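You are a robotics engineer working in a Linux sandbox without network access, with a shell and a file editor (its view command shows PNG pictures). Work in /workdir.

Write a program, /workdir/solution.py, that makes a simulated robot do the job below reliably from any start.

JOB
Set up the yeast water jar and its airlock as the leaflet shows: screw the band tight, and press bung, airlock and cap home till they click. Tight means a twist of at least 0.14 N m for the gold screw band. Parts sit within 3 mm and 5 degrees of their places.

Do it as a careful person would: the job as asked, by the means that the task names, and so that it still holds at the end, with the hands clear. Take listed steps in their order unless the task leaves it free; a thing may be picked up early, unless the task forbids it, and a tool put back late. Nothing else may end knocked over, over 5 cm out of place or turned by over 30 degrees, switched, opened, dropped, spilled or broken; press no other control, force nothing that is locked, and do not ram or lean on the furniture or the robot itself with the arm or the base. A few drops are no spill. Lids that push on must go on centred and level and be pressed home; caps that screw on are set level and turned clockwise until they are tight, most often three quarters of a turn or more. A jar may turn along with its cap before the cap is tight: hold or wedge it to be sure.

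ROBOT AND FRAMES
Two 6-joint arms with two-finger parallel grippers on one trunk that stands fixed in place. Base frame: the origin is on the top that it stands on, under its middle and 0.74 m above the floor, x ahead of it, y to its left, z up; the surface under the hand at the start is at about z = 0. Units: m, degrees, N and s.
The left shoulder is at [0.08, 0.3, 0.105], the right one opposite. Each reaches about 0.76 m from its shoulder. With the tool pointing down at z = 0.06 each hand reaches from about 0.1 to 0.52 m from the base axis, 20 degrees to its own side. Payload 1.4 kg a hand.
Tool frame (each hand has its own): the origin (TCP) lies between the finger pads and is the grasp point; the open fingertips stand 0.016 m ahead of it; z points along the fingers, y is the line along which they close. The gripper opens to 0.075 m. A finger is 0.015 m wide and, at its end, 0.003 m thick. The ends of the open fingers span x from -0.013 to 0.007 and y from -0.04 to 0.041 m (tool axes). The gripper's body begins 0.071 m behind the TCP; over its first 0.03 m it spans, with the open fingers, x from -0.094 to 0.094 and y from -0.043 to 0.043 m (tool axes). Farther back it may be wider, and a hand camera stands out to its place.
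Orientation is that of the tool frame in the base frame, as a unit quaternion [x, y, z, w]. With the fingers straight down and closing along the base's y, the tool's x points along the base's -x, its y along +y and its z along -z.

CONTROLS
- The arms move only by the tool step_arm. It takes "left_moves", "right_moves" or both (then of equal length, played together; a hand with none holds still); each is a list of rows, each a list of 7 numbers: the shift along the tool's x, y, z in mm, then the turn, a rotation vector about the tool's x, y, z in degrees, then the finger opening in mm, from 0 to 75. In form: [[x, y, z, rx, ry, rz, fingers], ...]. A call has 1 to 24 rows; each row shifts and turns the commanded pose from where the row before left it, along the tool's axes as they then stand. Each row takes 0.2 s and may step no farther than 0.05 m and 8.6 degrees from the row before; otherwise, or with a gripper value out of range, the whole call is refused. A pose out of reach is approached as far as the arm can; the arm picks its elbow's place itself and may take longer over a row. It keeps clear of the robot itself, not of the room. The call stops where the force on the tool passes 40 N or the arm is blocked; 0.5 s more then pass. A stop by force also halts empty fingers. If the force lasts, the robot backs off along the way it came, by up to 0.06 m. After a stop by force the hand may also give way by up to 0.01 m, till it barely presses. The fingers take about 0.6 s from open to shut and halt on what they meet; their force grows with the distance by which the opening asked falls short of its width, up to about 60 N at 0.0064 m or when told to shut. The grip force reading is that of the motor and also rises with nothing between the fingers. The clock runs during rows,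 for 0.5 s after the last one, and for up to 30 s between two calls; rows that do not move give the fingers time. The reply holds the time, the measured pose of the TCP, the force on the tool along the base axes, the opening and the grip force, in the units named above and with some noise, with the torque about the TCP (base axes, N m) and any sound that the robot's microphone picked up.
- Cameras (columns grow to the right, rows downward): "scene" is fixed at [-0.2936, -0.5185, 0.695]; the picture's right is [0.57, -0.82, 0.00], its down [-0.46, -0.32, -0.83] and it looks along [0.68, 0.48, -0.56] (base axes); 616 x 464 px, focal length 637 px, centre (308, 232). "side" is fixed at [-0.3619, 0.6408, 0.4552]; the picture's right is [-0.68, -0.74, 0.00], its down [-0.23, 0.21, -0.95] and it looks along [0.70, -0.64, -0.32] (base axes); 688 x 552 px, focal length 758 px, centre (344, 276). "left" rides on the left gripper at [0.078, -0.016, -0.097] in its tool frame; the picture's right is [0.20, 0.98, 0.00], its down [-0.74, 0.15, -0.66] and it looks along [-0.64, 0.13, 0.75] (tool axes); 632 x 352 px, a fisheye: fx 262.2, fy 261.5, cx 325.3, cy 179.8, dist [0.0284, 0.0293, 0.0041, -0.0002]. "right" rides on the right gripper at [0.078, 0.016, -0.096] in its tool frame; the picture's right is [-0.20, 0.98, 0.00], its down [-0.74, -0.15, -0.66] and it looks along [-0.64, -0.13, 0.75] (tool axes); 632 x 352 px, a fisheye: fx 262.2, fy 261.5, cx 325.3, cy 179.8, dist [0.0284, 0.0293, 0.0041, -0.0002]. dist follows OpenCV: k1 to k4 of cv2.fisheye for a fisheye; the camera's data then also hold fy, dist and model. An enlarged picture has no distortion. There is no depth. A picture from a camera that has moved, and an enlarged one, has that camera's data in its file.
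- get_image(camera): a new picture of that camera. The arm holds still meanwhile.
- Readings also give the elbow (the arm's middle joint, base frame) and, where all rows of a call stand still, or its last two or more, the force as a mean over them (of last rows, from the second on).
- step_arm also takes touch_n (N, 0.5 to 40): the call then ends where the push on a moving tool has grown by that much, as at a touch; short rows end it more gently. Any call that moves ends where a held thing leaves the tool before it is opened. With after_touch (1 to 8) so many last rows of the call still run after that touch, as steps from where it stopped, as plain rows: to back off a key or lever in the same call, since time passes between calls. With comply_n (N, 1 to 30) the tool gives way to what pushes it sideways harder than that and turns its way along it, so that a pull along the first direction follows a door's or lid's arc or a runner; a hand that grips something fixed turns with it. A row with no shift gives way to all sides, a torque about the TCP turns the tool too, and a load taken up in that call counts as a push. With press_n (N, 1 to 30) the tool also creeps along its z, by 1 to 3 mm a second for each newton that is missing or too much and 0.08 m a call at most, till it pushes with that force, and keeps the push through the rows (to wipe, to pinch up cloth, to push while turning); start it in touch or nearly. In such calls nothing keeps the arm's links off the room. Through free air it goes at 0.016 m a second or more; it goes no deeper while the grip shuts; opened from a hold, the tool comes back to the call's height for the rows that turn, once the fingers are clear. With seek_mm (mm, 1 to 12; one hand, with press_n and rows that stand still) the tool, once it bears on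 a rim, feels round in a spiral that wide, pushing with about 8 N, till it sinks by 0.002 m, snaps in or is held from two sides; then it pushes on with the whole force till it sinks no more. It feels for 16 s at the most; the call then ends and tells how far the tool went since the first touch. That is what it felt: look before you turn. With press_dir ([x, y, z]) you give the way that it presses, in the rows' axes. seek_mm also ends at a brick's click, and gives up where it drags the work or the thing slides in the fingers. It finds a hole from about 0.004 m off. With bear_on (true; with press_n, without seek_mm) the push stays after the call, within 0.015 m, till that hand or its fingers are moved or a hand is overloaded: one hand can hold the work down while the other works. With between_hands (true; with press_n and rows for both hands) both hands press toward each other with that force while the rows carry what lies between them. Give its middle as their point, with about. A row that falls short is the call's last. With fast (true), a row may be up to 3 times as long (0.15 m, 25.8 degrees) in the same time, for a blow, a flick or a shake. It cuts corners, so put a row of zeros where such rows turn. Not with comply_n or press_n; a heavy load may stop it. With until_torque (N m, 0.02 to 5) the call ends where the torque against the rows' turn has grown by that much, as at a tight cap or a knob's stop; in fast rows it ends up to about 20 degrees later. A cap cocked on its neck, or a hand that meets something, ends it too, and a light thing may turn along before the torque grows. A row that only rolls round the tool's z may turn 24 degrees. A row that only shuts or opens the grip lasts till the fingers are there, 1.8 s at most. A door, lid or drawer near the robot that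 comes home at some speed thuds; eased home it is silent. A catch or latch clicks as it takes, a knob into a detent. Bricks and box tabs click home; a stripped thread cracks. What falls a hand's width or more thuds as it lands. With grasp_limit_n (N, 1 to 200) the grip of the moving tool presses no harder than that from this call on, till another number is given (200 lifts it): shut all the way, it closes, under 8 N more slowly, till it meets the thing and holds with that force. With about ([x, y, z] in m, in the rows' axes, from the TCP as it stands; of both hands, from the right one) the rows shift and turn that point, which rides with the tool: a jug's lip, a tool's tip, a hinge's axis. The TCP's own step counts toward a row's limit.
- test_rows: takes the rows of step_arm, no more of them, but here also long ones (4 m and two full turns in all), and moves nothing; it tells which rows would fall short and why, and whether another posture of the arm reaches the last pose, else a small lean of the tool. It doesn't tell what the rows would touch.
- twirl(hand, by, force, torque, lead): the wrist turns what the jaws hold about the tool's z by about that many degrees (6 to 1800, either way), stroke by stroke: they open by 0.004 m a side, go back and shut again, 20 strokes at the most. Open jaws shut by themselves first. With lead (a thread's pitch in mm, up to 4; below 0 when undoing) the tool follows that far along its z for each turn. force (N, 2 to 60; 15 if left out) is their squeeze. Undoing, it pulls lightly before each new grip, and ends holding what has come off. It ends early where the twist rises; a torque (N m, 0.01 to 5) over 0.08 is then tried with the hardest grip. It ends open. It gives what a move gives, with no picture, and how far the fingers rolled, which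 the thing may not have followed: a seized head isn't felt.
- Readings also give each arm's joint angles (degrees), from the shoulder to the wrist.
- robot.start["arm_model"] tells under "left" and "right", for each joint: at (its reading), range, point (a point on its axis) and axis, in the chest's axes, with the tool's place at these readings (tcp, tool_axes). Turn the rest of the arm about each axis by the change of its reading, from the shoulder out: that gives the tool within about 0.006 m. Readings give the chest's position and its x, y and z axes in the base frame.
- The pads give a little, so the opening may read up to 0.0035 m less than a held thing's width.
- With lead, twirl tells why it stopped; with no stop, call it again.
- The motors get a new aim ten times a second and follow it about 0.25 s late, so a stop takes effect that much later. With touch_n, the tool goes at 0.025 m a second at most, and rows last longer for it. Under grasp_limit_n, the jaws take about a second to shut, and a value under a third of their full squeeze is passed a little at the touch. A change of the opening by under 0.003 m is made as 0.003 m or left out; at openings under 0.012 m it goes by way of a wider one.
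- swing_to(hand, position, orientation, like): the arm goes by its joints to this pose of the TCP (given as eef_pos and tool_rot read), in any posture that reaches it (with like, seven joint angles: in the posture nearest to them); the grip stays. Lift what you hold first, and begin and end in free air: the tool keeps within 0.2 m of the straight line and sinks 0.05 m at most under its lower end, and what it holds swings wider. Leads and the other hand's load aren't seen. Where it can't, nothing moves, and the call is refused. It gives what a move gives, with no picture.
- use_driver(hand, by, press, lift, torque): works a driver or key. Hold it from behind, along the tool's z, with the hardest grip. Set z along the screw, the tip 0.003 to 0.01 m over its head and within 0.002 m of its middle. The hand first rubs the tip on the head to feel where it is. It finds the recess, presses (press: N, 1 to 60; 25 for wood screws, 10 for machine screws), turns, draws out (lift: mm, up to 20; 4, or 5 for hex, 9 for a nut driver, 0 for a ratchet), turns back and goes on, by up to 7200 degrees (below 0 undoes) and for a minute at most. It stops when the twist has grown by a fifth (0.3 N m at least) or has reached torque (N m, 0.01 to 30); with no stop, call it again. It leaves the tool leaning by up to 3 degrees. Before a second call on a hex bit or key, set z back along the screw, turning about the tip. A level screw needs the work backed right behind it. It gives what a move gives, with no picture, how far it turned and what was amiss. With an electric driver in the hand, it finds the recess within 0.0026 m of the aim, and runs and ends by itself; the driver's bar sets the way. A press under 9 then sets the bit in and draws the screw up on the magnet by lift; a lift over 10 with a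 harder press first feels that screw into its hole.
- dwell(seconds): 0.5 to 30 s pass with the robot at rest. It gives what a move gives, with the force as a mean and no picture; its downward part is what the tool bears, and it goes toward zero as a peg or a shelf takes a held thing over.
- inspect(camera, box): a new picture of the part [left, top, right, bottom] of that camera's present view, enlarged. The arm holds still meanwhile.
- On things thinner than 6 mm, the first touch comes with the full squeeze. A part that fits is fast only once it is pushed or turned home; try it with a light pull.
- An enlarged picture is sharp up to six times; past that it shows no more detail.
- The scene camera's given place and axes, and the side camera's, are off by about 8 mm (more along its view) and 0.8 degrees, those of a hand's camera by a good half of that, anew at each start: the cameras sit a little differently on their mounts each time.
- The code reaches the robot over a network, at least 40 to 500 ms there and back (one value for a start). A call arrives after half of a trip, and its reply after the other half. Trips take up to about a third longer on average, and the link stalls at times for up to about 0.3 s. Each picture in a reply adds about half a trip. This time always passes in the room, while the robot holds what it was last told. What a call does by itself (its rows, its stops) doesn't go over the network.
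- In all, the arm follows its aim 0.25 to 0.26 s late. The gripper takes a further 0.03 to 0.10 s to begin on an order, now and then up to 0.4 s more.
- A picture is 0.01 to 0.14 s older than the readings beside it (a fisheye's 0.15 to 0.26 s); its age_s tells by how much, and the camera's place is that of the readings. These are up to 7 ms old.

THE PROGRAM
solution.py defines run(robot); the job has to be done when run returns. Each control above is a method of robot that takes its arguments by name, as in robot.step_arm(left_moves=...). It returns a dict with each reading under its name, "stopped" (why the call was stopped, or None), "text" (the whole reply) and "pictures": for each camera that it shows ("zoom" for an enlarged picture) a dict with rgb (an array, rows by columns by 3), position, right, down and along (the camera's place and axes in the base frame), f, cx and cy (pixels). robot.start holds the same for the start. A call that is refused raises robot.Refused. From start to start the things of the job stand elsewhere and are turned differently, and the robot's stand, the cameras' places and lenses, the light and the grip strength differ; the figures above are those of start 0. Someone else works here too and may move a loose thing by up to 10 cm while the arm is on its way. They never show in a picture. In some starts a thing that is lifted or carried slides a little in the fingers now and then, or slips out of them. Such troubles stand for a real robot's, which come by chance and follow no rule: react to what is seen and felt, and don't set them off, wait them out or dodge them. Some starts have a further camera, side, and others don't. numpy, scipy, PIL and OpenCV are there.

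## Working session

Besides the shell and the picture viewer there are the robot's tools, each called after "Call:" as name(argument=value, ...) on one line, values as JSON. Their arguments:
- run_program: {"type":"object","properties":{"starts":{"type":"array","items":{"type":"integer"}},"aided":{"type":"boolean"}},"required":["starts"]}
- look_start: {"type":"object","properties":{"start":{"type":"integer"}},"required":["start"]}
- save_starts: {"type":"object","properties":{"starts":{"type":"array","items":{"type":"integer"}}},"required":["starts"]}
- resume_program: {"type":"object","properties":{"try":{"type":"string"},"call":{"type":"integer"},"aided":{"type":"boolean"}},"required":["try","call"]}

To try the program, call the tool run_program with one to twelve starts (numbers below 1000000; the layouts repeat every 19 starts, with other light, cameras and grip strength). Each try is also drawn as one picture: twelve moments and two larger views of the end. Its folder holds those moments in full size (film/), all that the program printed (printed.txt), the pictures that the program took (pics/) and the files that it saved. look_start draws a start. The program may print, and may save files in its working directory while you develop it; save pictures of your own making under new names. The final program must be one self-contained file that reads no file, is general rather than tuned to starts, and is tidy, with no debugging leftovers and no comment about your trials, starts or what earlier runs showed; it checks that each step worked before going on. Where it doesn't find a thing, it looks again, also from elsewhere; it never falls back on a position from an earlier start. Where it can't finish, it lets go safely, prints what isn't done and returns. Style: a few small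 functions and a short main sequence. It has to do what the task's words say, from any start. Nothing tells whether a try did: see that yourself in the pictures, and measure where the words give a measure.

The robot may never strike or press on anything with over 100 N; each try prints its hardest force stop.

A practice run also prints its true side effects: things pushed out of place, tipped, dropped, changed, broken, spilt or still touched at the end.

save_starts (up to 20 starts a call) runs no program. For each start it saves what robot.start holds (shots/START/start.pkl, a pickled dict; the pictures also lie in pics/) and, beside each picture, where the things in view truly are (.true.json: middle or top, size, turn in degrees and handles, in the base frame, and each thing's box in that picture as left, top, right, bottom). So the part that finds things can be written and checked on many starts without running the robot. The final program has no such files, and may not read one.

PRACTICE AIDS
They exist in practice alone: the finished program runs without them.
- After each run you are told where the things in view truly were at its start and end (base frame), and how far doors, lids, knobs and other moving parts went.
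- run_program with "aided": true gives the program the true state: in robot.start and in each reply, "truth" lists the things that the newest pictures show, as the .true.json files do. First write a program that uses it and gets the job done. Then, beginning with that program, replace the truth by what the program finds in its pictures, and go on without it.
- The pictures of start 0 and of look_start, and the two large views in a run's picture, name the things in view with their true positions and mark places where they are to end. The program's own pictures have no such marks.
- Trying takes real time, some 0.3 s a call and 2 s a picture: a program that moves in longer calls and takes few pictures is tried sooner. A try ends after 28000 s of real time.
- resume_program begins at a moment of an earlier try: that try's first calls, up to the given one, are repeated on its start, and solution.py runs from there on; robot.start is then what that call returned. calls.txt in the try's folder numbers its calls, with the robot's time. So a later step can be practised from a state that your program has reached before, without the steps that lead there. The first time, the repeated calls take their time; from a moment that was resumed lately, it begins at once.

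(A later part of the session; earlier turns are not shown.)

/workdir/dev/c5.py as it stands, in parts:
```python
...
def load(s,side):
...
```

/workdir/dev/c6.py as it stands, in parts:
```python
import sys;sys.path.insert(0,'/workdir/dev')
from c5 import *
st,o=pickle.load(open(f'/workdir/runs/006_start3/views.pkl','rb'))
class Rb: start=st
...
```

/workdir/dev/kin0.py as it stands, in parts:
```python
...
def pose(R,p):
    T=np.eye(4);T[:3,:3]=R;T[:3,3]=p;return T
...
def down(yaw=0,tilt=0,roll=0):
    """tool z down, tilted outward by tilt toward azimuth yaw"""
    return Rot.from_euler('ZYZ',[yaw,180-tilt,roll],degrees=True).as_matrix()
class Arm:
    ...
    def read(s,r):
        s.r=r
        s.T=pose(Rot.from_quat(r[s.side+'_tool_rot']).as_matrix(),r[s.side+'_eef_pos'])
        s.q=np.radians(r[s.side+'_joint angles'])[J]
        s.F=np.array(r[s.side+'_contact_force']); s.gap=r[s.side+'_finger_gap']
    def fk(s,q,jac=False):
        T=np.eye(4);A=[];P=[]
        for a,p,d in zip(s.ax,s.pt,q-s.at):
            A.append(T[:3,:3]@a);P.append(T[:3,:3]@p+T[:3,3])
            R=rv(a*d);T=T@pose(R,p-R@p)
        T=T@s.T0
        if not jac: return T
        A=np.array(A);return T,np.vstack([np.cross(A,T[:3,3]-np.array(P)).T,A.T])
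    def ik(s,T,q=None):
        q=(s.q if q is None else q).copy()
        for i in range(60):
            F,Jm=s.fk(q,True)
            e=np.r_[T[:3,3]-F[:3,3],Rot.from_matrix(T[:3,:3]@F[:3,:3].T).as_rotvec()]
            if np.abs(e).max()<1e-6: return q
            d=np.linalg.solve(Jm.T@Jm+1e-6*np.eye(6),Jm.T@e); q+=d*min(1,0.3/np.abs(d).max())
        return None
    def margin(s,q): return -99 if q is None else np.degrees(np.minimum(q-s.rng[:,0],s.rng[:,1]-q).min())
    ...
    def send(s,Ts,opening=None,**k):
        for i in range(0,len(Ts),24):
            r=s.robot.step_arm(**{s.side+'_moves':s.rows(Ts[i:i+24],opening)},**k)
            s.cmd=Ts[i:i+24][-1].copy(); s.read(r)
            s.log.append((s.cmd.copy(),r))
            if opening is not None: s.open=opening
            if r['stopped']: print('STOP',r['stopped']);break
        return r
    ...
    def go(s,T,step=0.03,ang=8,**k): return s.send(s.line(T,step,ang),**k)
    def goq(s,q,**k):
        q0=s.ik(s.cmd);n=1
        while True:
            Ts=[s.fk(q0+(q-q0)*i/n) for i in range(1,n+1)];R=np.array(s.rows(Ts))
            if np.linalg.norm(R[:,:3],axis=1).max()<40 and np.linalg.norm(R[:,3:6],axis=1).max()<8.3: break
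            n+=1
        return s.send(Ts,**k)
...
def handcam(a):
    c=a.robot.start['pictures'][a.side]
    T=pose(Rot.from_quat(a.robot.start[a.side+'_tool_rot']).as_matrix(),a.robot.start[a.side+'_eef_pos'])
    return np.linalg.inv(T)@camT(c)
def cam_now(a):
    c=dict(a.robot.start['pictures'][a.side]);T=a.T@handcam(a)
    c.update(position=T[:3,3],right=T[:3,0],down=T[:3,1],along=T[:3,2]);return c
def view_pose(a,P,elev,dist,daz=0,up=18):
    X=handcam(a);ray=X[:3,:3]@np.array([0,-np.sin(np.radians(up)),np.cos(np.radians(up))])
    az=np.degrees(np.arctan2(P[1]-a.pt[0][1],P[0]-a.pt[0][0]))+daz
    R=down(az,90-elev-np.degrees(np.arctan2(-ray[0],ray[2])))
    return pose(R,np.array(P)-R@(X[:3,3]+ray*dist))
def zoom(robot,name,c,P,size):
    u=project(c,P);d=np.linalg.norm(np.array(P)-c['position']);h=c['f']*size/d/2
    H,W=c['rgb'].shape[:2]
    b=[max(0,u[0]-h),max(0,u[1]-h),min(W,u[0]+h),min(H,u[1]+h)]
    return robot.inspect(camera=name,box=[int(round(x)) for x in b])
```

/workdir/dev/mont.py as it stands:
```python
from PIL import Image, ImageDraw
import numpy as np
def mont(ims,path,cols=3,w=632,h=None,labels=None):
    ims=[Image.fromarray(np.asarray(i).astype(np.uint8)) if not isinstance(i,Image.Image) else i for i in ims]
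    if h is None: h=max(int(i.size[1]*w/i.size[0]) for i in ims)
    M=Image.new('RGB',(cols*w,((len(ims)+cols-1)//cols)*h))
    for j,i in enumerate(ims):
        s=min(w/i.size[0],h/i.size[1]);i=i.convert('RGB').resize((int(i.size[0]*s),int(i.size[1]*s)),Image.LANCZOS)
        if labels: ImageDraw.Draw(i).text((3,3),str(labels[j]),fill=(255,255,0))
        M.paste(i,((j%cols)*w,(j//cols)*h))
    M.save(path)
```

```bash
cd /workdir; cat > solution.py <<'E'
import sys;sys.path.insert(0,'/workdir/dev')
from kin0 import *
np.set_printoptions(linewidth=200,suppress=True,precision=2)
def extra(r): return [l for l in r['text'].split('\n') if not l.startswith(('left_','right_','chest','time_s','left joints','right joints'))]
def run(robot):
    a=Arm(robot,'right');out=[]
    def rep(tag,r):
        qc=a.ik(a.cmd);q=a.ik(a.T)
        print(tag,r['time_s'],'dT',(a.T[:3,3]-a.cmd[:3,3])*1e3,'lag',np.degrees(qc-q),'F',r.get('right_mean force',a.F),r['right_wrist_torque'],extra(r))
        out.append((tag,qc,q,r))
    a.open=0
    for tilt,x in ((0,0.24),(30,0.36)):
        a.goq(a.ik(pose(down(0,tilt),[x,-0.24,0.09])))
        rep('above',a.go(pose(down(0,tilt),[x,-0.24,0.045]),step=0.01))
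        for z in np.arange(0.040,-0.03,-0.005):
            T=pose(down(0,tilt),[x,-0.24,z]);r=a.send([T,T,T]);rep('z%.3f'%z,r)
            if r['stopped'] or abs(a.F[2])>28: break
        rep('up',a.go(pose(down(0,tilt),[x,-0.24,0.09])))
    T=pose(down(10,30),[0.36,-0.2,0.16])
    for k in range(2):
        r=robot.swing_to(hand='right',position=list(T[:3,3]),orientation=list(Rot.from_matrix(T[:3,:3]).as_quat()),like=[float(v) for v in np.insert(np.degrees(a.ik(T)),2,0)]);a.read(r);a.cmd=T.copy();rep('swing',r)
        rep('still',a.send([T]))
    # dither tests
    rng=np.random.default_rng(0);d=np.radians([0.45,0.7,0.9,0.9,0.7,0.7])
    for mode in ('decay','decay2','ff'):
        for k in range(6):
            G=pose(T[:3,:3],T[:3,3]+rng.uniform(-0.004,0.004,3));q=a.ik(G)
            if mode=='decay': seq=[q+d*s*(-1)**i for i,s in enumerate(np.linspace(2.4,0.8,9))]+[q]
            elif mode=='decay2': seq=[q+d*s*(-1)**i for i,s in enumerate(np.linspace(1.8,0.8,6)) for _ in (0,1)]+[q]
            else:
                s=np.array([1,1,-1,1,1,1]);seq=[q-s*d*2.5,q-s*d*2.5]+[q+s*d*t for t in (-1,0,.5,.8,1,1)]+[q]
            r=a.send([a.fk(v) for v in seq]);rep(mode,r)
    # fell short
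    r=a.go(pose(down(0,0),[0.36,-0.2,0.22]));rep('short',r);print([k for k in r if not k.startswith(('left_','right_'))])
    r=a.send([a.cmd]);rep('short',r)
    pickle.dump((robot.start,out),open('out.pkl','wb'))
E
```

```text
(no output)
```

Call:
run_program(starts=[3])

```text
start 3: the program crashed; ended at 42 s after 32 calls; force stops 1, the hardest at 40 N; side effects: none; picture: runs/007_start3/film.png
truly, at the start (base frame, m): blue jar stand middle [0.3, 0.02, 0.032], turned -90.0 degrees; yeast water jar middle [0.419, 0.35, 0.075], turned 46.0 degrees; green-rimmed raisin strainer middle [0.151, 0.224, 0.027], turned 55.0 degrees; white lid disc middle [0.26, 0.28, 0.022], turned -90.0 degrees; yellow float middle [0.158, -0.029, 0.03], turned -53.0 degrees; gold screw band middle [0.424, 0.053, 0.022], turned 73.0 degrees; rubber bung middle [0.155, 0.07, 0.024], turned -165.0 degrees; clear airlock middle [0.451, -0.173, 0.031], turned -15.0 degrees; blue vent cap middle [0.316, -0.306, 0.018], turned 171.0 degrees; airlock rest middle [0.36, -0.145, 0.023], turned -90.0 degrees; airlock leaflet middle [0.595, -0.22, 0.133], turned -90.0 degrees; airlock board middle [0.32, 0.02, 0.006], turned -90.0 degrees; napkin middle [0.498, -0.616, 0.026], its own corners [[0.425, -0.544, 0.001], [0.481, -0.668, 0.001], [0.45, -0.709, 0.01], [0.64, -0.55, 0.003]], 23% lying open; dark trug handle middle [0.375, 0.64, 0.008], turned -90.0 degrees
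truly, at the end (base frame, m): blue jar stand middle [0.3, 0.02, 0.032], turned -90.0 degrees; yeast water jar middle [0.419, 0.35, 0.075], turned 46.0 degrees; green-rimmed raisin strainer middle [0.151, 0.224, 0.027], turned 55.0 degrees; white lid disc middle [0.26, 0.28, 0.022], turned -90.0 degrees; yellow float middle [0.158, -0.029, 0.03], turned -53.0 degrees; gold screw band middle [0.424, 0.053, 0.022], turned 73.0 degrees; rubber bung middle [0.155, 0.07, 0.024], turned -165.0 degrees; clear airlock middle [0.451, -0.173, 0.031], turned -15.0 degrees; blue vent cap middle [0.316, -0.306, 0.018], turned 171.0 degrees; airlock rest middle [0.36, -0.145, 0.023], turned -90.0 degrees; airlock leaflet middle [0.595, -0.22, 0.133], turned -90.0 degrees; airlock board middle [0.32, 0.02, 0.006], turned -90.0 degrees; dark trug handle middle [0.375, 0.64, 0.008], turned -90.0 degrees
14, 12.48] [0.0, 0.15, -0.06] []
z0.010 31.0 dT [ 1.8  4.5 20.5] lag [-0.17  2.58  2.57 -4.2   0.9  -0.59] F [-6.1, -0.19, 16.58] [-0.03, 0.16, -0.08] []
z0.005 32.4 dT [ 1.5  4.5 24.8] lag [-0.13  3.35  2.95 -5.21  1.03 -0.46] F [-8.59, -0.4, 20.39] [-0.02, 0.21, -0.03] []
z0.000 33.7 dT [ 1.1  4.4 27.4] lag [-0.13  3.89  3.16 -5.96  1.03 -0.46] F [-10.46, -0.63, 24.35] [0.03, 0.21, -0.03] []
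z-0.005 35.0 dT [ 1.4  4.3 31.4] lag [-0.14  4.71  3.34 -6.6   0.98 -0.32] F [-12.74, -0.81, 28.79] [-0.01, 0.21, -0.03] []
STOP stopped in row 3 (right hand): the force on the tool passed its limit at 40 N (the readings are from after the stop); the commanded pose is now the measured one
z-0.010 36.3 dT [ 5.5  7.7 41.4] lag [-0.3   6.22  3.91 -6.97  1.48 -0.42] F [-15.03, -1.73, 31.66] [0.01, 0.04, -0.01] ['stops so far: 1, the hardest at 40 N', 'stopped in row 3 (right hand): the force on the tool passed its limit at 40 N (the readings are from after the stop); the commanded pose is now the measured one']
up 37.9 dT [ 5.   7.  28.7] lag [-0.2   1.81  4.19 -3.21  1.47 -0.45] F [-0.5 -0.3 -2. ] [0.03, -0.02, -0.01] ['stops so far: 1, the hardest at 40 N']
swing 39.0 dT [6.6 2.  2.9] lag [ 0.34  0.79 -0.89  2.68  0.18 -1.35] F [-1.8 -0.8 -0.3] [0.01, -0.02, -0.05] ['stops so far: 1, the hardest at 40 N']
still 39.9 dT [ 0.  -0.1 -0.8] lag [ 0.16  0.63 -0.93  0.95  0.04 -0.9 ] F [-1.55, -0.69, -1.41] [0.01, -0.06, -0.01] ['stops so far: 1, the hardest at 40 N']
swing 40.8 dT [ 0.1 -0.1 -0.7] lag [ 0.17  0.61 -0.89  0.93  0.04 -0.9 ] F [-0.9 -0.3 -0.9] [0.05, -0.04, -0.06] ['stops so far: 1, the hardest at 40 N']
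still 41.8 dT [ 0.1 -0.1 -0.7] lag [ 0.17  0.61 -0.89  0.93  0.04 -0.9 ] F [-1.11, -0.55, -1.44] [0.01, -0.04, -0.02] ['stops so far: 1, the hardest at 40 N']
Traceback (most recent call last):
  File "solution.py", line 32, in run
    r=a.send([a.fk(v) for v in seq]);rep(mode,r)
  File "/workdir/dev/kin0.py", line 48, in send
    r=s.robot.step_arm(**{s.side+'_moves':s.rows(Ts[i:i+24],opening)},**k)
Refused: row 2 steps farther than a row can; nothing moved
```

```bash
cd /workdir; cat runs/007*/printed.txt
```

```text
above 3.4 dT [-0.5  0.4  6.5] lag [ 0.53  0.8   0.84 -1.39  1.    0.87] F [1.2 0.1 1.3] [0.03, 0.03, 0.07] []
z0.040 4.8 dT [2.6 1.6 5.4] lag [ 0.49  0.62  0.85 -0.6   1.08  0.83] F [0.14, -0.52, 0.99] [0.03, 0.08, 0.01] []
z0.035 6.1 dT [2.1 1.4 5.8] lag [ 0.53  0.69  0.87 -0.8   1.11  0.86] F [0.05, -0.48, 1.16] [0.04, 0.07, 0.01] []
z0.030 7.4 dT [2.5 1.3 5.6] lag [ 0.58  0.62  0.88 -0.75  1.11  0.91] F [0.08, -0.2, 1.37] [0.02, 0.05, -0.04] []
z0.025 8.8 dT [2.7 1.5 5. ] lag [ 0.46  0.52  0.84 -0.63  1.    0.8 ] F [0.24, -0.03, 0.97] [0.04, 0.06, 0.06] []
z0.020 10.1 dT [2.4 1.3 7.8] lag [ 0.51  0.91  1.19 -1.37  1.    0.73] F [-0.31, -0.24, 6.86] [-0.03, -0.01, 0.02] []
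z0.015 11.5 dT [ 2.3  1.7 12.6] lag [ 0.41  1.32  1.99 -2.69  1.02  0.75] F [0.43, -0.87, 11.6] [-0.02, -0.01, 0.04] []
z0.010 12.8 dT [ 2.3  1.7 17.4] lag [ 0.39  1.99  2.61 -3.87  1.    0.73] F [1.07, -0.49, 16.62] [-0.03, 0.03, 0.05] []
z0.005 14.2 dT [ 2.3  1.5 22.1] lag [ 0.46  2.46  3.35 -5.2   1.02  0.79] F [0.92, -0.49, 21.74] [-0.07, 0.01, 0.03] []
z0.000 15.5 dT [ 0.8  1.4 25.8] lag [ 0.41  3.19  3.62 -6.3   1.05  0.75] F [1.15, -1.31, 26.39] [-0.07, -0.03, 0.04] []
z-0.005 16.9 dT [-0.1  0.9 29. ] lag [ 0.41  3.28  4.27 -7.65  0.97  0.76] F [0.86, -1.43, 29.32] [-0.04, -0.03, 0.03] []
up 18.4 dT [ 3.4  1.8 -7. ] lag [ 0.45 -0.51 -1.12  2.25  1.02  0.79] F [-0.3  0.1 -2. ] [0.03, -0.04, 0.03] []
above 21.7 dT [-2.   3.8  6.9] lag [-0.13  0.78  1.07 -1.98  1.06 -0.53] F [0.6 0.9 1. ] [0.02, 0.05, -0.02] []
z0.040 23.0 dT [0.8 4.2 7.7] lag [-0.09  0.75  1.09 -1.33  1.07 -0.46] F [0.2, 0.25, 1.19] [0.04, 0.0, 0.0] []
z0.035 24.4 dT [0.9 4.4 7.3] lag [-0.12  0.72  1.02 -1.25  1.05 -0.49] F [0.23, 0.37, 1.09] [0.04, 0.04, -0.02] []
z0.030 25.7 dT [1.  4.4 6.8] lag [-0.12  0.69  0.94 -1.13  1.02 -0.6 ] F [0.13, 0.84, 1.18] [0.03, 0.07, -0.02] []
z0.025 27.0 dT [1.2 4.3 6.8] lag [-0.09  0.69  0.95 -1.14  1.04 -0.57] F [-0.17, 0.41, 0.96] [0.01, 0.05, -0.03] []
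z0.020 28.4 dT [ 2.   4.3 11. ] lag [-0.07  1.09  1.62 -2.1   1.02 -0.54] F [-1.9, 0.55, 5.92] [-0.01, 0.09, -0.02] []
z0.015 29.7 dT [ 1.9  4.4 15.8] lag [-0.09  1.69  2.3  -3.39  1.01 -0.56] F [-4.38, 0.14, 12.48] [0.0, 0.15, -0.06] []
z0.010 31.0 dT [ 1.8  4.5 20.5] lag [-0.17  2.58  2.57 -4.2   0.9  -0.59] F [-6.1, -0.19, 16.58] [-0.03, 0.16, -0.08] []
z0.005 32.4 dT [ 1.5  4.5 24.8] lag [-0.13  3.35  2.95 -5.21  1.03 -0.46] F [-8.59, -0.4, 20.39] [-0.02, 0.21, -0.03] []
z0.000 33.7 dT [ 1.1  4.4 27.4] lag [-0.13  3.89  3.16 -5.96  1.03 -0.46] F [-10.46, -0.63, 24.35] [0.03, 0.21, -0.03] []
z-0.005 35.0 dT [ 1.4  4.3 31.4] lag [-0.14  4.71  3.34 -6.6   0.98 -0.32] F [-12.74, -0.81, 28.79] [-0.01, 0.21, -0.03] []
STOP stopped in row 3 (right hand): the force on the tool passed its limit at 40 N (the readings are from after the stop); the commanded pose is now the measured one
z-0.010 36.3 dT [ 5.5  7.7 41.4] lag [-0.3   6.22  3.91 -6.97  1.48 -0.42] F [-15.03, -1.73, 31.66] [0.01, 0.04, -0.01] ['stops so far: 1, the hardest at 40 N', 'stopped in row 3 (right hand): the force on the tool passed its limit at 40 N (the readings are from after the stop); the commanded pose is now the measured one']
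up 37.9 dT [ 5.   7.  28.7] lag [-0.2   1.81  4.19 -3.21  1.47 -0.45] F [-0.5 -0.3 -2. ] [0.03, -0.02, -0.01] ['stops so far: 1, the hardest at 40 N']
swing 39.0 dT [6.6 2.  2.9] lag [ 0.34  0.79 -0.89  2.68  0.18 -1.35] F [-1.8 -0.8 -0.3] [0.01, -0.02, -0.05] ['stops so far: 1, the hardest at 40 N']
still 39.9 dT [ 0.  -0.1 -0.8] lag [ 0.16  0.63 -0.93  0.95  0.04 -0.9 ] F [-1.55, -0.69, -1.41] [0.01, -0.06, -0.01] ['stops so far: 1, the hardest at 40 N']
swing 40.8 dT [ 0.1 -0.1 -0.7] lag [ 0.17  0.61 -0.89  0.93  0.04 -0.9 ] F [-0.9 -0.3 -0.9] [0.05, -0.04, -0.06] ['stops so far: 1, the hardest at 40 N']
still 41.8 dT [ 0.1 -0.1 -0.7] lag [ 0.17  0.61 -0.89  0.93  0.04 -0.9 ] F [-1.11, -0.55, -1.44] [0.01, -0.04, -0.02] ['stops so far: 1, the hardest at 40 N']
Traceback (most recent call last):
  File "solution.py", line 32, in run
    r=a.send([a.fk(v) for v in seq]);rep(mode,r)
  File "/workdir/dev/kin0.py", line 48, in send
    r=s.robot.step_arm(**{s.side+'_moves':s.rows(Ts[i:i+24],opening)},**k)
Refused: row 2 steps farther than a row can; nothing moved
```

```bash
cd /workdir; cat > solution.py <<'E'
import sys;sys.path.insert(0,'/workdir/dev')
from kin0 import *
np.set_printoptions(linewidth=200,suppress=True,precision=2)
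def extra(r): return [l for l in r['text'].split('\n') if not l.startswith(('left_','right_','chest','time_s','left joints','right joints'))]
D=np.radians([0.5,0.65,0.87,0.85,0.75,0.7])
def run(robot):
    th={t['name']:t for t in robot.start['truth']}
    a=Arm(robot,'right');b=Arm(robot,'left');out=[];log=[]
    def rep(tag,r):
        qc=a.ik(a.cmd);q=a.ik(a.T)
        print(tag,r['time_s'],'lag',np.degrees(qc-q),extra(r))
    park=lambda a:a.ik(pose(down(0,30),[0.26,a.pt[0][1],0.25]),a.at)
    for x in (a,b):
        x.go(pose(x.cmd[:3,:3],x.cmd[:3,3]+[-0.03,0,0.02]));x.goq(park(x))
    T=pose(down(40,30),[0.33,-0.08,0.18]);a.goq(a.ik(T))
    rng=np.random.default_rng(0)
    for k in range(8):
        G=pose(T[:3,:3],T[:3,3]+rng.uniform(-0.004,0.004,3));print('goal')
        for it in range(5):
            q=a.ik(a.T);qc=a.ik(a.cmd);Jm=a.fk(q,True)[1]
            e=np.r_[G[:3,3]-a.T[:3,3],Rot.from_matrix(G[:3,:3]@a.T[:3,:3].T).as_rotvec()]
            if it<2: dq=np.linalg.solve(Jm,e)
            else: dq=np.zeros(6);dq[3:5]=np.linalg.solve(Jm[:2,3:5],e[:2])
            s=np.sign(dq)*(np.abs(dq)>np.radians(0.12 if it<2 else 0.04))
            qc=np.where(s!=0,q+dq+s*np.maximum((qc-q)*s,0.9*D),q)
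            r=a.send([a.fk(qc)]*3);q1=a.ik(a.T)
            print('  want',np.degrees(dq),'got',np.degrees(q1-q),'lag',np.degrees(qc-q1),'err',(G[:3,3]-a.T[:3,3])*1e3,np.round(np.degrees(Rot.from_matrix(G[:3,:3]@a.T[:3,:3].T).magnitude()),2))
    # gripper pictures
    b.goq(b.ik(pose(down(-70,50),[0.27,0.14,0.22]),b.at));b.read(robot.dwell(seconds=0.5))
    for yaw,tilt,op in ((20,10,75),(100,20,75),(-30,45,30)):
        a.open=op;a.goq(a.ik(pose(down(yaw,tilt),[0.33,-0.17,0.13]),a.at));a.read(robot.dwell(seconds=1))
        for cam,c in (('left',cam_now(b)),('scene',robot.start['pictures']['scene']),('side',robot.start['pictures']['side'])):
            P=(a.T@[0,0,-0.07,1])[:3]
            try: out.append(('grip',cam,a.r,None,zoom(robot,cam,c,P,0.30)['pictures']['zoom']))
            except robot.Refused as e: print(e)
        out.append(('fing','right',a.r,None,robot.inspect(camera='right',box=[190,80,470,352])['pictures']['zoom']))
    a.goq(park(a));b.goq(park(b))
    for x,n in ((a,'clear airlock'),(b,'yeast water jar'),(b,'green-rimmed raisin strainer')):
        P=th[n]['centre'];big=max(th[n]['size'])
        for elev,daz in ((65,0),(45,-40),(45,40),(25,0),(10,-20)):
            for dist in np.arange(0.17+big*0.5,0.4,0.02):
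                T=view_pose(x,P,elev,dist,daz,12); q=x.ik(T,x.at)
                cam=(T@handcam(x))[:3,3]
                if x.margin(q)>1 and T[2,3]>(0.16 if big>0.1 else 0.08) and cam[2]>0.08 and np.hypot(*(cam-x.pt[0])[:2])>0.13: break
            else:
                print('skip',n,elev);continue
            x.open=75;r=x.goq(q);print(extra(r)); x.read(robot.dwell(seconds=0.5))
            out.append((n,elev,x.r,None,zoom(robot,x.side,cam_now(x),P,big*1.2+0.04)['pictures']['zoom']))
        x.goq(park(x))
    r=a.go(pose(down(0,0),[0.36,-0.2,0.22]));rep('short',r);print([k for k in r if not k.startswith(('left_','right_'))])
    r=a.send([a.cmd]);rep('short',r)
    pickle.dump(out,open('views.pkl','wb'))
E
```

```text
(no output)
```

Call:
run_program(starts=[3], aided=true)

```text
start 3: the program ran to its end; ended at 119 s after 90 calls; force stops 0; side effects: none; picture: runs/008_start3/film.png
truly, at the start (base frame, m): blue jar stand middle [0.3, 0.02, 0.032], turned -90.0 degrees; yeast water jar middle [0.419, 0.35, 0.075], turned 46.0 degrees; green-rimmed raisin strainer middle [0.151, 0.224, 0.027], turned 55.0 degrees; white lid disc middle [0.26, 0.28, 0.022], turned -90.0 degrees; yellow float middle [0.158, -0.029, 0.03], turned -53.0 degrees; gold screw band middle [0.424, 0.053, 0.022], turned 73.0 degrees; rubber bung middle [0.155, 0.07, 0.024], turned -165.0 degrees; clear airlock middle [0.451, -0.173, 0.031], turned -15.0 degrees; blue vent cap middle [0.316, -0.306, 0.018], turned 171.0 degrees; airlock rest middle [0.36, -0.145, 0.023], turned -90.0 degrees; airlock leaflet middle [0.595, -0.22, 0.133], turned -90.0 degrees; airlock board middle [0.32, 0.02, 0.006], turned -90.0 degrees; napkin middle [0.498,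 -0.616, 0.026], its own corners [[0.425, -0.544, 0.001], [0.481, -0.668, 0.001], [0.45, -0.709, 0.01], [0.64, -0.55, 0.003]], 23% lying open; dark trug handle middle [0.375, 0.64, 0.008], turned -90.0 degrees
truly, at the end (base frame, m): blue jar stand middle [0.3, 0.02, 0.032], turned -90.0 degrees; yeast water jar middle [0.419, 0.35, 0.075], turned 46.0 degrees; green-rimmed raisin strainer middle [0.151, 0.224, 0.027], turned 55.0 degrees; white lid disc middle [0.26, 0.28, 0.022], turned -90.0 degrees; yellow float middle [0.158, -0.029, 0.03], turned -53.0 degrees; gold screw band middle [0.424, 0.053, 0.022], turned 73.0 degrees; rubber bung middle [0.155, 0.07, 0.024], turned -165.0 degrees; clear airlock middle [0.451, -0.173, 0.031], turned -15.0 degrees; blue vent cap middle [0.316, -0.306, 0.018], turned 171.0 degrees; airlock rest middle [0.36, -0.145, 0.023], turned -90.0 degrees; airlock leaflet middle [0.595, -0.22, 0.133], turned -90.0 degrees; airlock board middle [0.32, 0.02, 0.006], turned -90.0 degrees; dark trug handle middle [0.375, 0.64, 0.008], turned -90.0 degrees
 want [ 0.    0.    0.    0.05 -0.29  0.  ] got [-0.02  0.02  0.    0.   -0.23  0.15] lag [ 0.02 -0.02 -0.    0.82 -0.73 -0.15] err [-0.29  0.01 -0.77] 0.32
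goal
  want [-0.46 -0.37  1.43 -0.86  0.02 -0.37] got [-0.64 -0.07  1.68 -0.84  0.11 -0.33] lag [-0.27 -0.89  0.53 -0.79 -0.11 -0.68] err [-0.3   1.38  3.23] 0.64
  want [ 0.17 -0.3  -0.26 -0.02 -0.09 -0.05] got [ 0.44  0.07 -0.11  0.03  0.15  0.13] lag [ 0.19 -1.26 -0.93 -0.03 -0.15 -0.13] err [ 0.9  -0.62  3.03] 0.59
  want [ 0.    0.    0.   -0.07  0.36  0.  ] got [-0.05 -0.12  0.27 -0.46  0.21 -0.03] lag [ 0.05  0.12 -0.27 -0.38  0.83  0.03] err [-0.3  -0.42  3.23] 0.43
  want [0.   0.   0.   0.12 0.05 0.  ] got [-0.1   0.04 -0.06  0.14  0.3  -0.03] lag [ 0.1  -0.04  0.06  0.74  0.57  0.03] err [-1.    0.98  3.33] 0.79
  want [ 0.    0.    0.    0.04 -0.48  0.  ] got [ 0.11  0.02 -0.01  0.03 -0.22  0.06] lag [-0.11 -0.02  0.01 -0.03 -0.94 -0.06] err [-0.1  -0.02  3.43] 0.6
goal
  want [ 0.24 -0.13 -1.66  1.36 -0.3   0.22] got [ 0.66 -0.06 -1.16  1.14 -0.04  0.03] lag [ 0.03 -0.65 -1.29  0.98 -1.19  0.82] err [ 1.69 -0.74  2.98] 0.66
  want [-0.42 -0.04 -0.53  0.22 -0.25  0.19] got [-0.59 -0.07  0.08 -0.02 -0.52  0.04] lag [-0.28  0.07 -1.89  1.23 -0.92  0.98] err [0.59 0.96 2.98] 0.38
  want [ 0.    0.    0.   -0.27 -0.13  0.  ] got [ 0.08  0.15 -0.13  0.07 -0.15 -0.1 ] lag [-0.08 -0.15  0.13 -1.1  -0.9   0.1 ] err [0.89 0.06 3.18] 0.59
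  want [ 0.    0.    0.   -0.18  0.18  0.  ] got [-0.07 -0.04  0.03 -0.03  0.24 -0.02] lag [ 0.07  0.04 -0.03 -1.25  0.62  0.02] err [0.19 0.96 3.08] 0.42
  want [ 0.    0.    0.   -0.19 -0.21  0.  ] got [ 0.03  0.03 -0.03 -0.56 -0.16  0.03] lag [-0.03 -0.03  0.03 -0.89 -0.73 -0.03] err [-1.21 -1.04  2.28] 0.36
skip clear airlock 65
[]
[]
[]
[]
skip yeast water jar 65
[]
[]
skip yeast water jar 25
skip yeast water jar 10
skip green-rimmed raisin strainer 65
skip green-rimmed raisin strainer 45
skip green-rimmed raisin strainer 45
skip green-rimmed raisin strainer 25
skip green-rimmed raisin strainer 10
short 118.2 lag [  4.59  27.06 -30.9   18.22  -1.93   6.22] ['right hand out of reach, approached as far as the arm can: row 3 (row 3: joint 4 at its end (1 is at the shoulder); short by 0.007 m and 2.0 degrees)']
['stopped', 'text', 'time_s', 'right hand out of reach, approached as far as the arm can', "right joints allow a turn about the tool's z of", 'chest position', 'chest axes', 'truth', 'pictures']
short 119.2 lag [  4.65  27.06 -30.79  17.19  -1.85   5.33] []
```

```bash
cd /workdir; cat runs/008*/printed.txt;  python3 -c "
import sys;sys.path.insert(0,'dev')
from mont import *
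import pickle,glob
o=pickle.load(open(glob.glob('runs/008*/views.pkl')[0],'rb'))
for k in range(0,len(o),12): mont([x[4]['rgb'] for x in o[k:k+12]],f'pics/w{k}.png',cols=4,w=480,h=480,labels=[(k+i,x[0],x[1]) for i,x in enumerate(o[k:k+12])])
"
```

```text
goal
  want [-0.64  0.65  0.29 -2.18  0.25 -1.35] got [-0.69  0.2   0.77 -2.77 -0.02 -1.32] lag [-0.39  1.31  0.3  -0.78  0.95 -1.03] err [ 0.2  -0.34 -0.67] 0.59
  want [ 0.06  0.46 -0.48  0.56  0.26 -0.03] got [0.09 0.88 0.07 0.2  0.51 0.03] lag [-0.09  0.89 -1.33  1.13  0.69 -0.03] err [-0.4   0.36  5.03] 0.65
  want [ 0.    0.    0.    0.02 -0.18  0.  ] got [ 0.07  0.08 -0.16  0.12 -0.24  0.02] lag [-0.07 -0.08  0.16 -0.12 -0.62 -0.02] err [ 0.2  -0.64  4.73] 0.64
  want [0.   0.   0.   0.06 0.21 0.  ] got [-0.06 -0.06  0.1  -0.08  0.24 -0.01] lag [ 0.06  0.06 -0.1   0.91  0.65  0.01] err [-0.4   0.26  4.83] 0.65
  want [ 0.    0.    0.    0.04 -0.16  0.  ] got [ 0.05  0.07 -0.06  0.03 -0.25  0.  ] lag [-0.05 -0.07  0.06 -0.03 -0.58 -0.  ] err [ 0.1  -0.64  4.93] 0.64
goal
  want [ 1.13 -0.57 -1.96  1.87  0.58  1.  ] got [ 1.37 -0.08 -1.47  1.58  0.68  0.82] lag [ 0.21 -1.07 -1.27  1.05  0.58  0.81] err [ 0.73 -0.69  5.2 ] 0.78
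  want [-0.23 -0.42 -0.56  0.3  -0.08  0.18] got [-0.36 -0.23 -0.51  0.35 -0.09 -0.  ] lag [-0.32 -1.27 -1.32  1.    0.09  1.  ] err [-0.47  0.81  1.5 ] 0.32
  want [ 0.    0.    0.   -0.04 -0.32  0.  ] got [ 0.05  0.13 -0.04  0.06 -0.31 -0.09] lag [-0.05 -0.13  0.04 -0.06 -0.68  0.09] err [ 0.23 -0.09  2.1 ] 0.57
  want [ 0.    0.    0.   -0.03  0.08  0.  ] got [-0.04 -0.08  0.11 -0.11  0.18  0.14] lag [ 0.04  0.08 -0.11  0.11  0.57 -0.14] err [-0.17  0.41  2.1 ] 0.38
  want [ 0.    0.    0.   -0.03 -0.14  0.  ] got [ 0.09  0.08 -0.1   0.11 -0.15 -0.09] lag [-0.09 -0.08  0.1  -0.11 -0.67  0.09] err [ 0.43 -0.29  2.1 ] 0.57
goal
  want [-0.64  0.27  0.07 -0.8  -0.04 -0.35] got [-0.89  0.09  0.13 -0.34  0.09 -0.32] lag [-0.2   0.76 -0.13 -1.22 -0.09 -0.66] err [ 0.55  2.94 -0.05] 0.49
  want [ 0.26  0.18 -0.06 -0.46 -0.13 -0.02] got [ 0.31  0.05 -0.03 -0.98 -0.16  0.16] lag [ 0.4   0.9   0.03 -0.7  -0.65 -0.16] err [-1.05 -1.56 -1.35] 0.64
  want [0.   0.   0.   0.45 0.19 0.  ] got [-0.16 -0.15  0.12 -0.01  0.19 -0.1 ] lag [ 0.16  0.15 -0.12  1.22  0.67  0.1 ] err [-1.65  0.04 -1.55] 0.72
  want [ 0.    0.    0.    0.31 -0.37  0.  ] got [-0.05  0.05 -0.06  0.67 -0.24  0.05] lag [ 0.05 -0.05  0.06  0.87 -0.81 -0.05] err [ 0.45  1.24 -0.65] 0.27
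  want [ 0.    0.    0.   -0.28 -0.23  0.  ] got [-0.06  0.08 -0.08  0.01 -0.41 -0.07] lag [ 0.06 -0.08  0.08 -1.05 -0.63  0.07] err [ 0.65  0.44 -0.65] 0.45
goal
  want [ 0.01  0.53  0.62 -1.14  0.37 -0.25] got [ 0.05  0.15  0.56 -1.05  0.47 -0.12] lag [-0.05  0.97  0.84 -1.15  0.57 -0.77] err [ 0.58  0.43 -2.38] 0.37
  want [-0.04  0.39  0.04 -0.09 -0.1  -0.14] got [ 0.1   0.31  0.04 -0.08  0.02 -0.13] lag [-0.1   1.04 -0.04  0.08 -0.02 -0.77] err [ 0.38 -0.27 -0.48] 0.15
  want [ 0.    0.    0.   -0.03  0.16  0.  ] got [-0.07  0.   -0.07  0.07 -0.03 -0.06] lag [ 0.07 -0.    0.07 -0.07  0.86  0.06] err [ 0.18  0.03 -0.78] 0.15
  want [ 0.    0.    0.   -0.04  0.03  0.  ] got [ 0.04 -0.02  0.02 -0.    0.02  0.03] lag [-0.04  0.02 -0.02  0.   -0.02 -0.03] err [ 0.38 -0.07 -0.78] 0.15
  want [ 0.    0.    0.   -0.06  0.1   0.  ] got [-0.09 -0.04  0.08 -0.09  0.13  0.03] lag [ 0.09  0.04 -0.08 -0.74  0.64 -0.03] err [-0.22  0.63 -0.68] 0.27
goal
  want [-0.85 -0.63 -0.6   1.35 -0.66 -0.72] got [-0.84 -0.05 -0.08  1.16 -0.23 -0.59] lag [-0.46 -1.17 -1.3   0.96 -1.11 -0.76] err [-0.44  0.97  6.04] 1.0
  want [-0.02 -0.57 -0.53  0.21 -0.43 -0.15] got [ 0.03 -0.77 -0.24  0.07 -0.6  -0.15] lag [-0.03 -0.96 -1.59  1.09 -0.94 -0.76] err [ 1.06 -0.13  0.34] 0.2
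  want [ 0.    0.    0.   -0.19  0.26  0.  ] got [ 0.11  0.02  0.09 -0.29  0.26  0.15] lag [-0.11 -0.02 -0.09 -0.66  0.68 -0.15] err [ 0.36 -0.73  0.54] 0.23
  want [0.   0.   0.   0.04 0.27 0.  ] got [ 0.15 -0.06  0.08 -0.02  0.42  0.03] lag [-0.15  0.06 -0.08  0.83  0.53 -0.03] err [ 0.36 -0.33  0.64] 0.44
  want [ 0.    0.    0.   -0.02  0.17  0.  ] got [ 0.04  0.01 -0.01  0.02  0.41  0.09] lag [-0.04 -0.01  0.01 -0.02  0.43 -0.09] err [-0.14  0.37  0.64] 0.78
goal
  want [ 1.28  0.15 -0.02  0.08 -0.11  1.14] got [ 1.38  0.14 -0.1   0.01 -0.28  0.93] lag [ 0.35  0.6   0.1  -0.01  0.28  0.84] err [ 0.31 -0.99 -0.67] 0.4
  want [-0.11  0.03  0.07  0.06  0.16  0.21] got [-0.09 -0.18  0.2  -0.06  0.14  0.03] lag [ 0.09  0.18 -0.2   0.06  0.7   1.03] err [ 0.21  0.11 -0.67] 0.29
  want [ 0.    0.    0.   -0.06  0.02  0.  ] got [-0.03  0.06 -0.07 -0.03 -0.12  0.  ] lag [ 0.03 -0.06  0.07 -0.79  0.12 -0.  ] err [ 0.01 -0.29 -0.77] 0.33
  want [0.   0.   0.   0.05 0.08 0.  ] got [-0.14  0.04 -0.08  0.07  0.03 -0.15] lag [ 0.14 -0.04  0.08  0.74  0.72  0.15] err [-0.69  0.51 -0.87] 0.29
  want [ 0.    0.    0.    0.05 -0.29  0.  ] got [-0.02  0.02  0.    0.   -0.23  0.15] lag [ 0.02 -0.02 -0.    0.82 -0.73 -0.15] err [-0.29  0.01 -0.77] 0.32
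goal
  want [-0.46 -0.37  1.43 -0.86  0.02 -0.37] got [-0.64 -0.07  1.68 -0.84  0.11 -0.33] lag [-0.27 -0.89  0.53 -0.79 -0.11 -0.68] err [-0.3   1.38  3.23] 0.64
  want [ 0.17 -0.3  -0.26 -0.02 -0.09 -0.05] got [ 0.44  0.07 -0.11  0.03  0.15  0.13] lag [ 0.19 -1.26 -0.93 -0.03 -0.15 -0.13] err [ 0.9  -0.62  3.03] 0.59
  want [ 0.    0.    0.   -0.07  0.36  0.  ] got [-0.05 -0.12  0.27 -0.46  0.21 -0.03] lag [ 0.05  0.12 -0.27 -0.38  0.83  0.03] err [-0.3  -0.42  3.23] 0.43
  want [0.   0.   0.   0.12 0.05 0.  ] got [-0.1   0.04 -0.06  0.14  0.3  -0.03] lag [ 0.1  -0.04  0.06  0.74  0.57  0.03] err [-1.    0.98  3.33] 0.79
  want [ 0.    0.    0.    0.04 -0.48  0.  ] got [ 0.11  0.02 -0.01  0.03 -0.22  0.06] lag [-0.11 -0.02  0.01 -0.03 -0.94 -0.06] err [-0.1  -0.02  3.43] 0.6
goal
  want [ 0.24 -0.13 -1.66  1.36 -0.3   0.22] got [ 0.66 -0.06 -1.16  1.14 -0.04  0.03] lag [ 0.03 -0.65 -1.29  0.98 -1.19  0.82] err [ 1.69 -0.74  2.98] 0.66
  want [-0.42 -0.04 -0.53  0.22 -0.25  0.19] got [-0.59 -0.07  0.08 -0.02 -0.52  0.04] lag [-0.28  0.07 -1.89  1.23 -0.92  0.98] err [0.59 0.96 2.98] 0.38
  want [ 0.    0.    0.   -0.27 -0.13  0.  ] got [ 0.08  0.15 -0.13  0.07 -0.15 -0.1 ] lag [-0.08 -0.15  0.13 -1.1  -0.9   0.1 ] err [0.89 0.06 3.18] 0.59
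  want [ 0.    0.    0.   -0.18  0.18  0.  ] got [-0.07 -0.04  0.03 -0.03  0.24 -0.02] lag [ 0.07  0.04 -0.03 -1.25  0.62  0.02] err [0.19 0.96 3.08] 0.42
  want [ 0.    0.    0.   -0.19 -0.21  0.  ] got [ 0.03  0.03 -0.03 -0.56 -0.16  0.03] lag [-0.03 -0.03  0.03 -0.89 -0.73 -0.03] err [-1.21 -1.04  2.28] 0.36
skip clear airlock 65
[]
[]
[]
[]
skip yeast water jar 65
[]
[]
skip yeast water jar 25
skip yeast water jar 10
skip green-rimmed raisin strainer 65
skip green-rimmed raisin strainer 45
skip green-rimmed raisin strainer 45
skip green-rimmed raisin strainer 25
skip green-rimmed raisin strainer 10
short 118.2 lag [  4.59  27.06 -30.9   18.22  -1.93   6.22] ['right hand out of reach, approached as far as the arm can: row 3 (row 3: joint 4 at its end (1 is at the shoulder); short by 0.007 m and 2.0 degrees)']
['stopped', 'text', 'time_s', 'right hand out of reach, approached as far as the arm can', "right joints allow a turn about the tool's z of", 'chest position', 'chest axes', 'truth', 'pictures']
short 119.2 lag [  4.65  27.06 -30.79  17.19  -1.85   5.33] []
```

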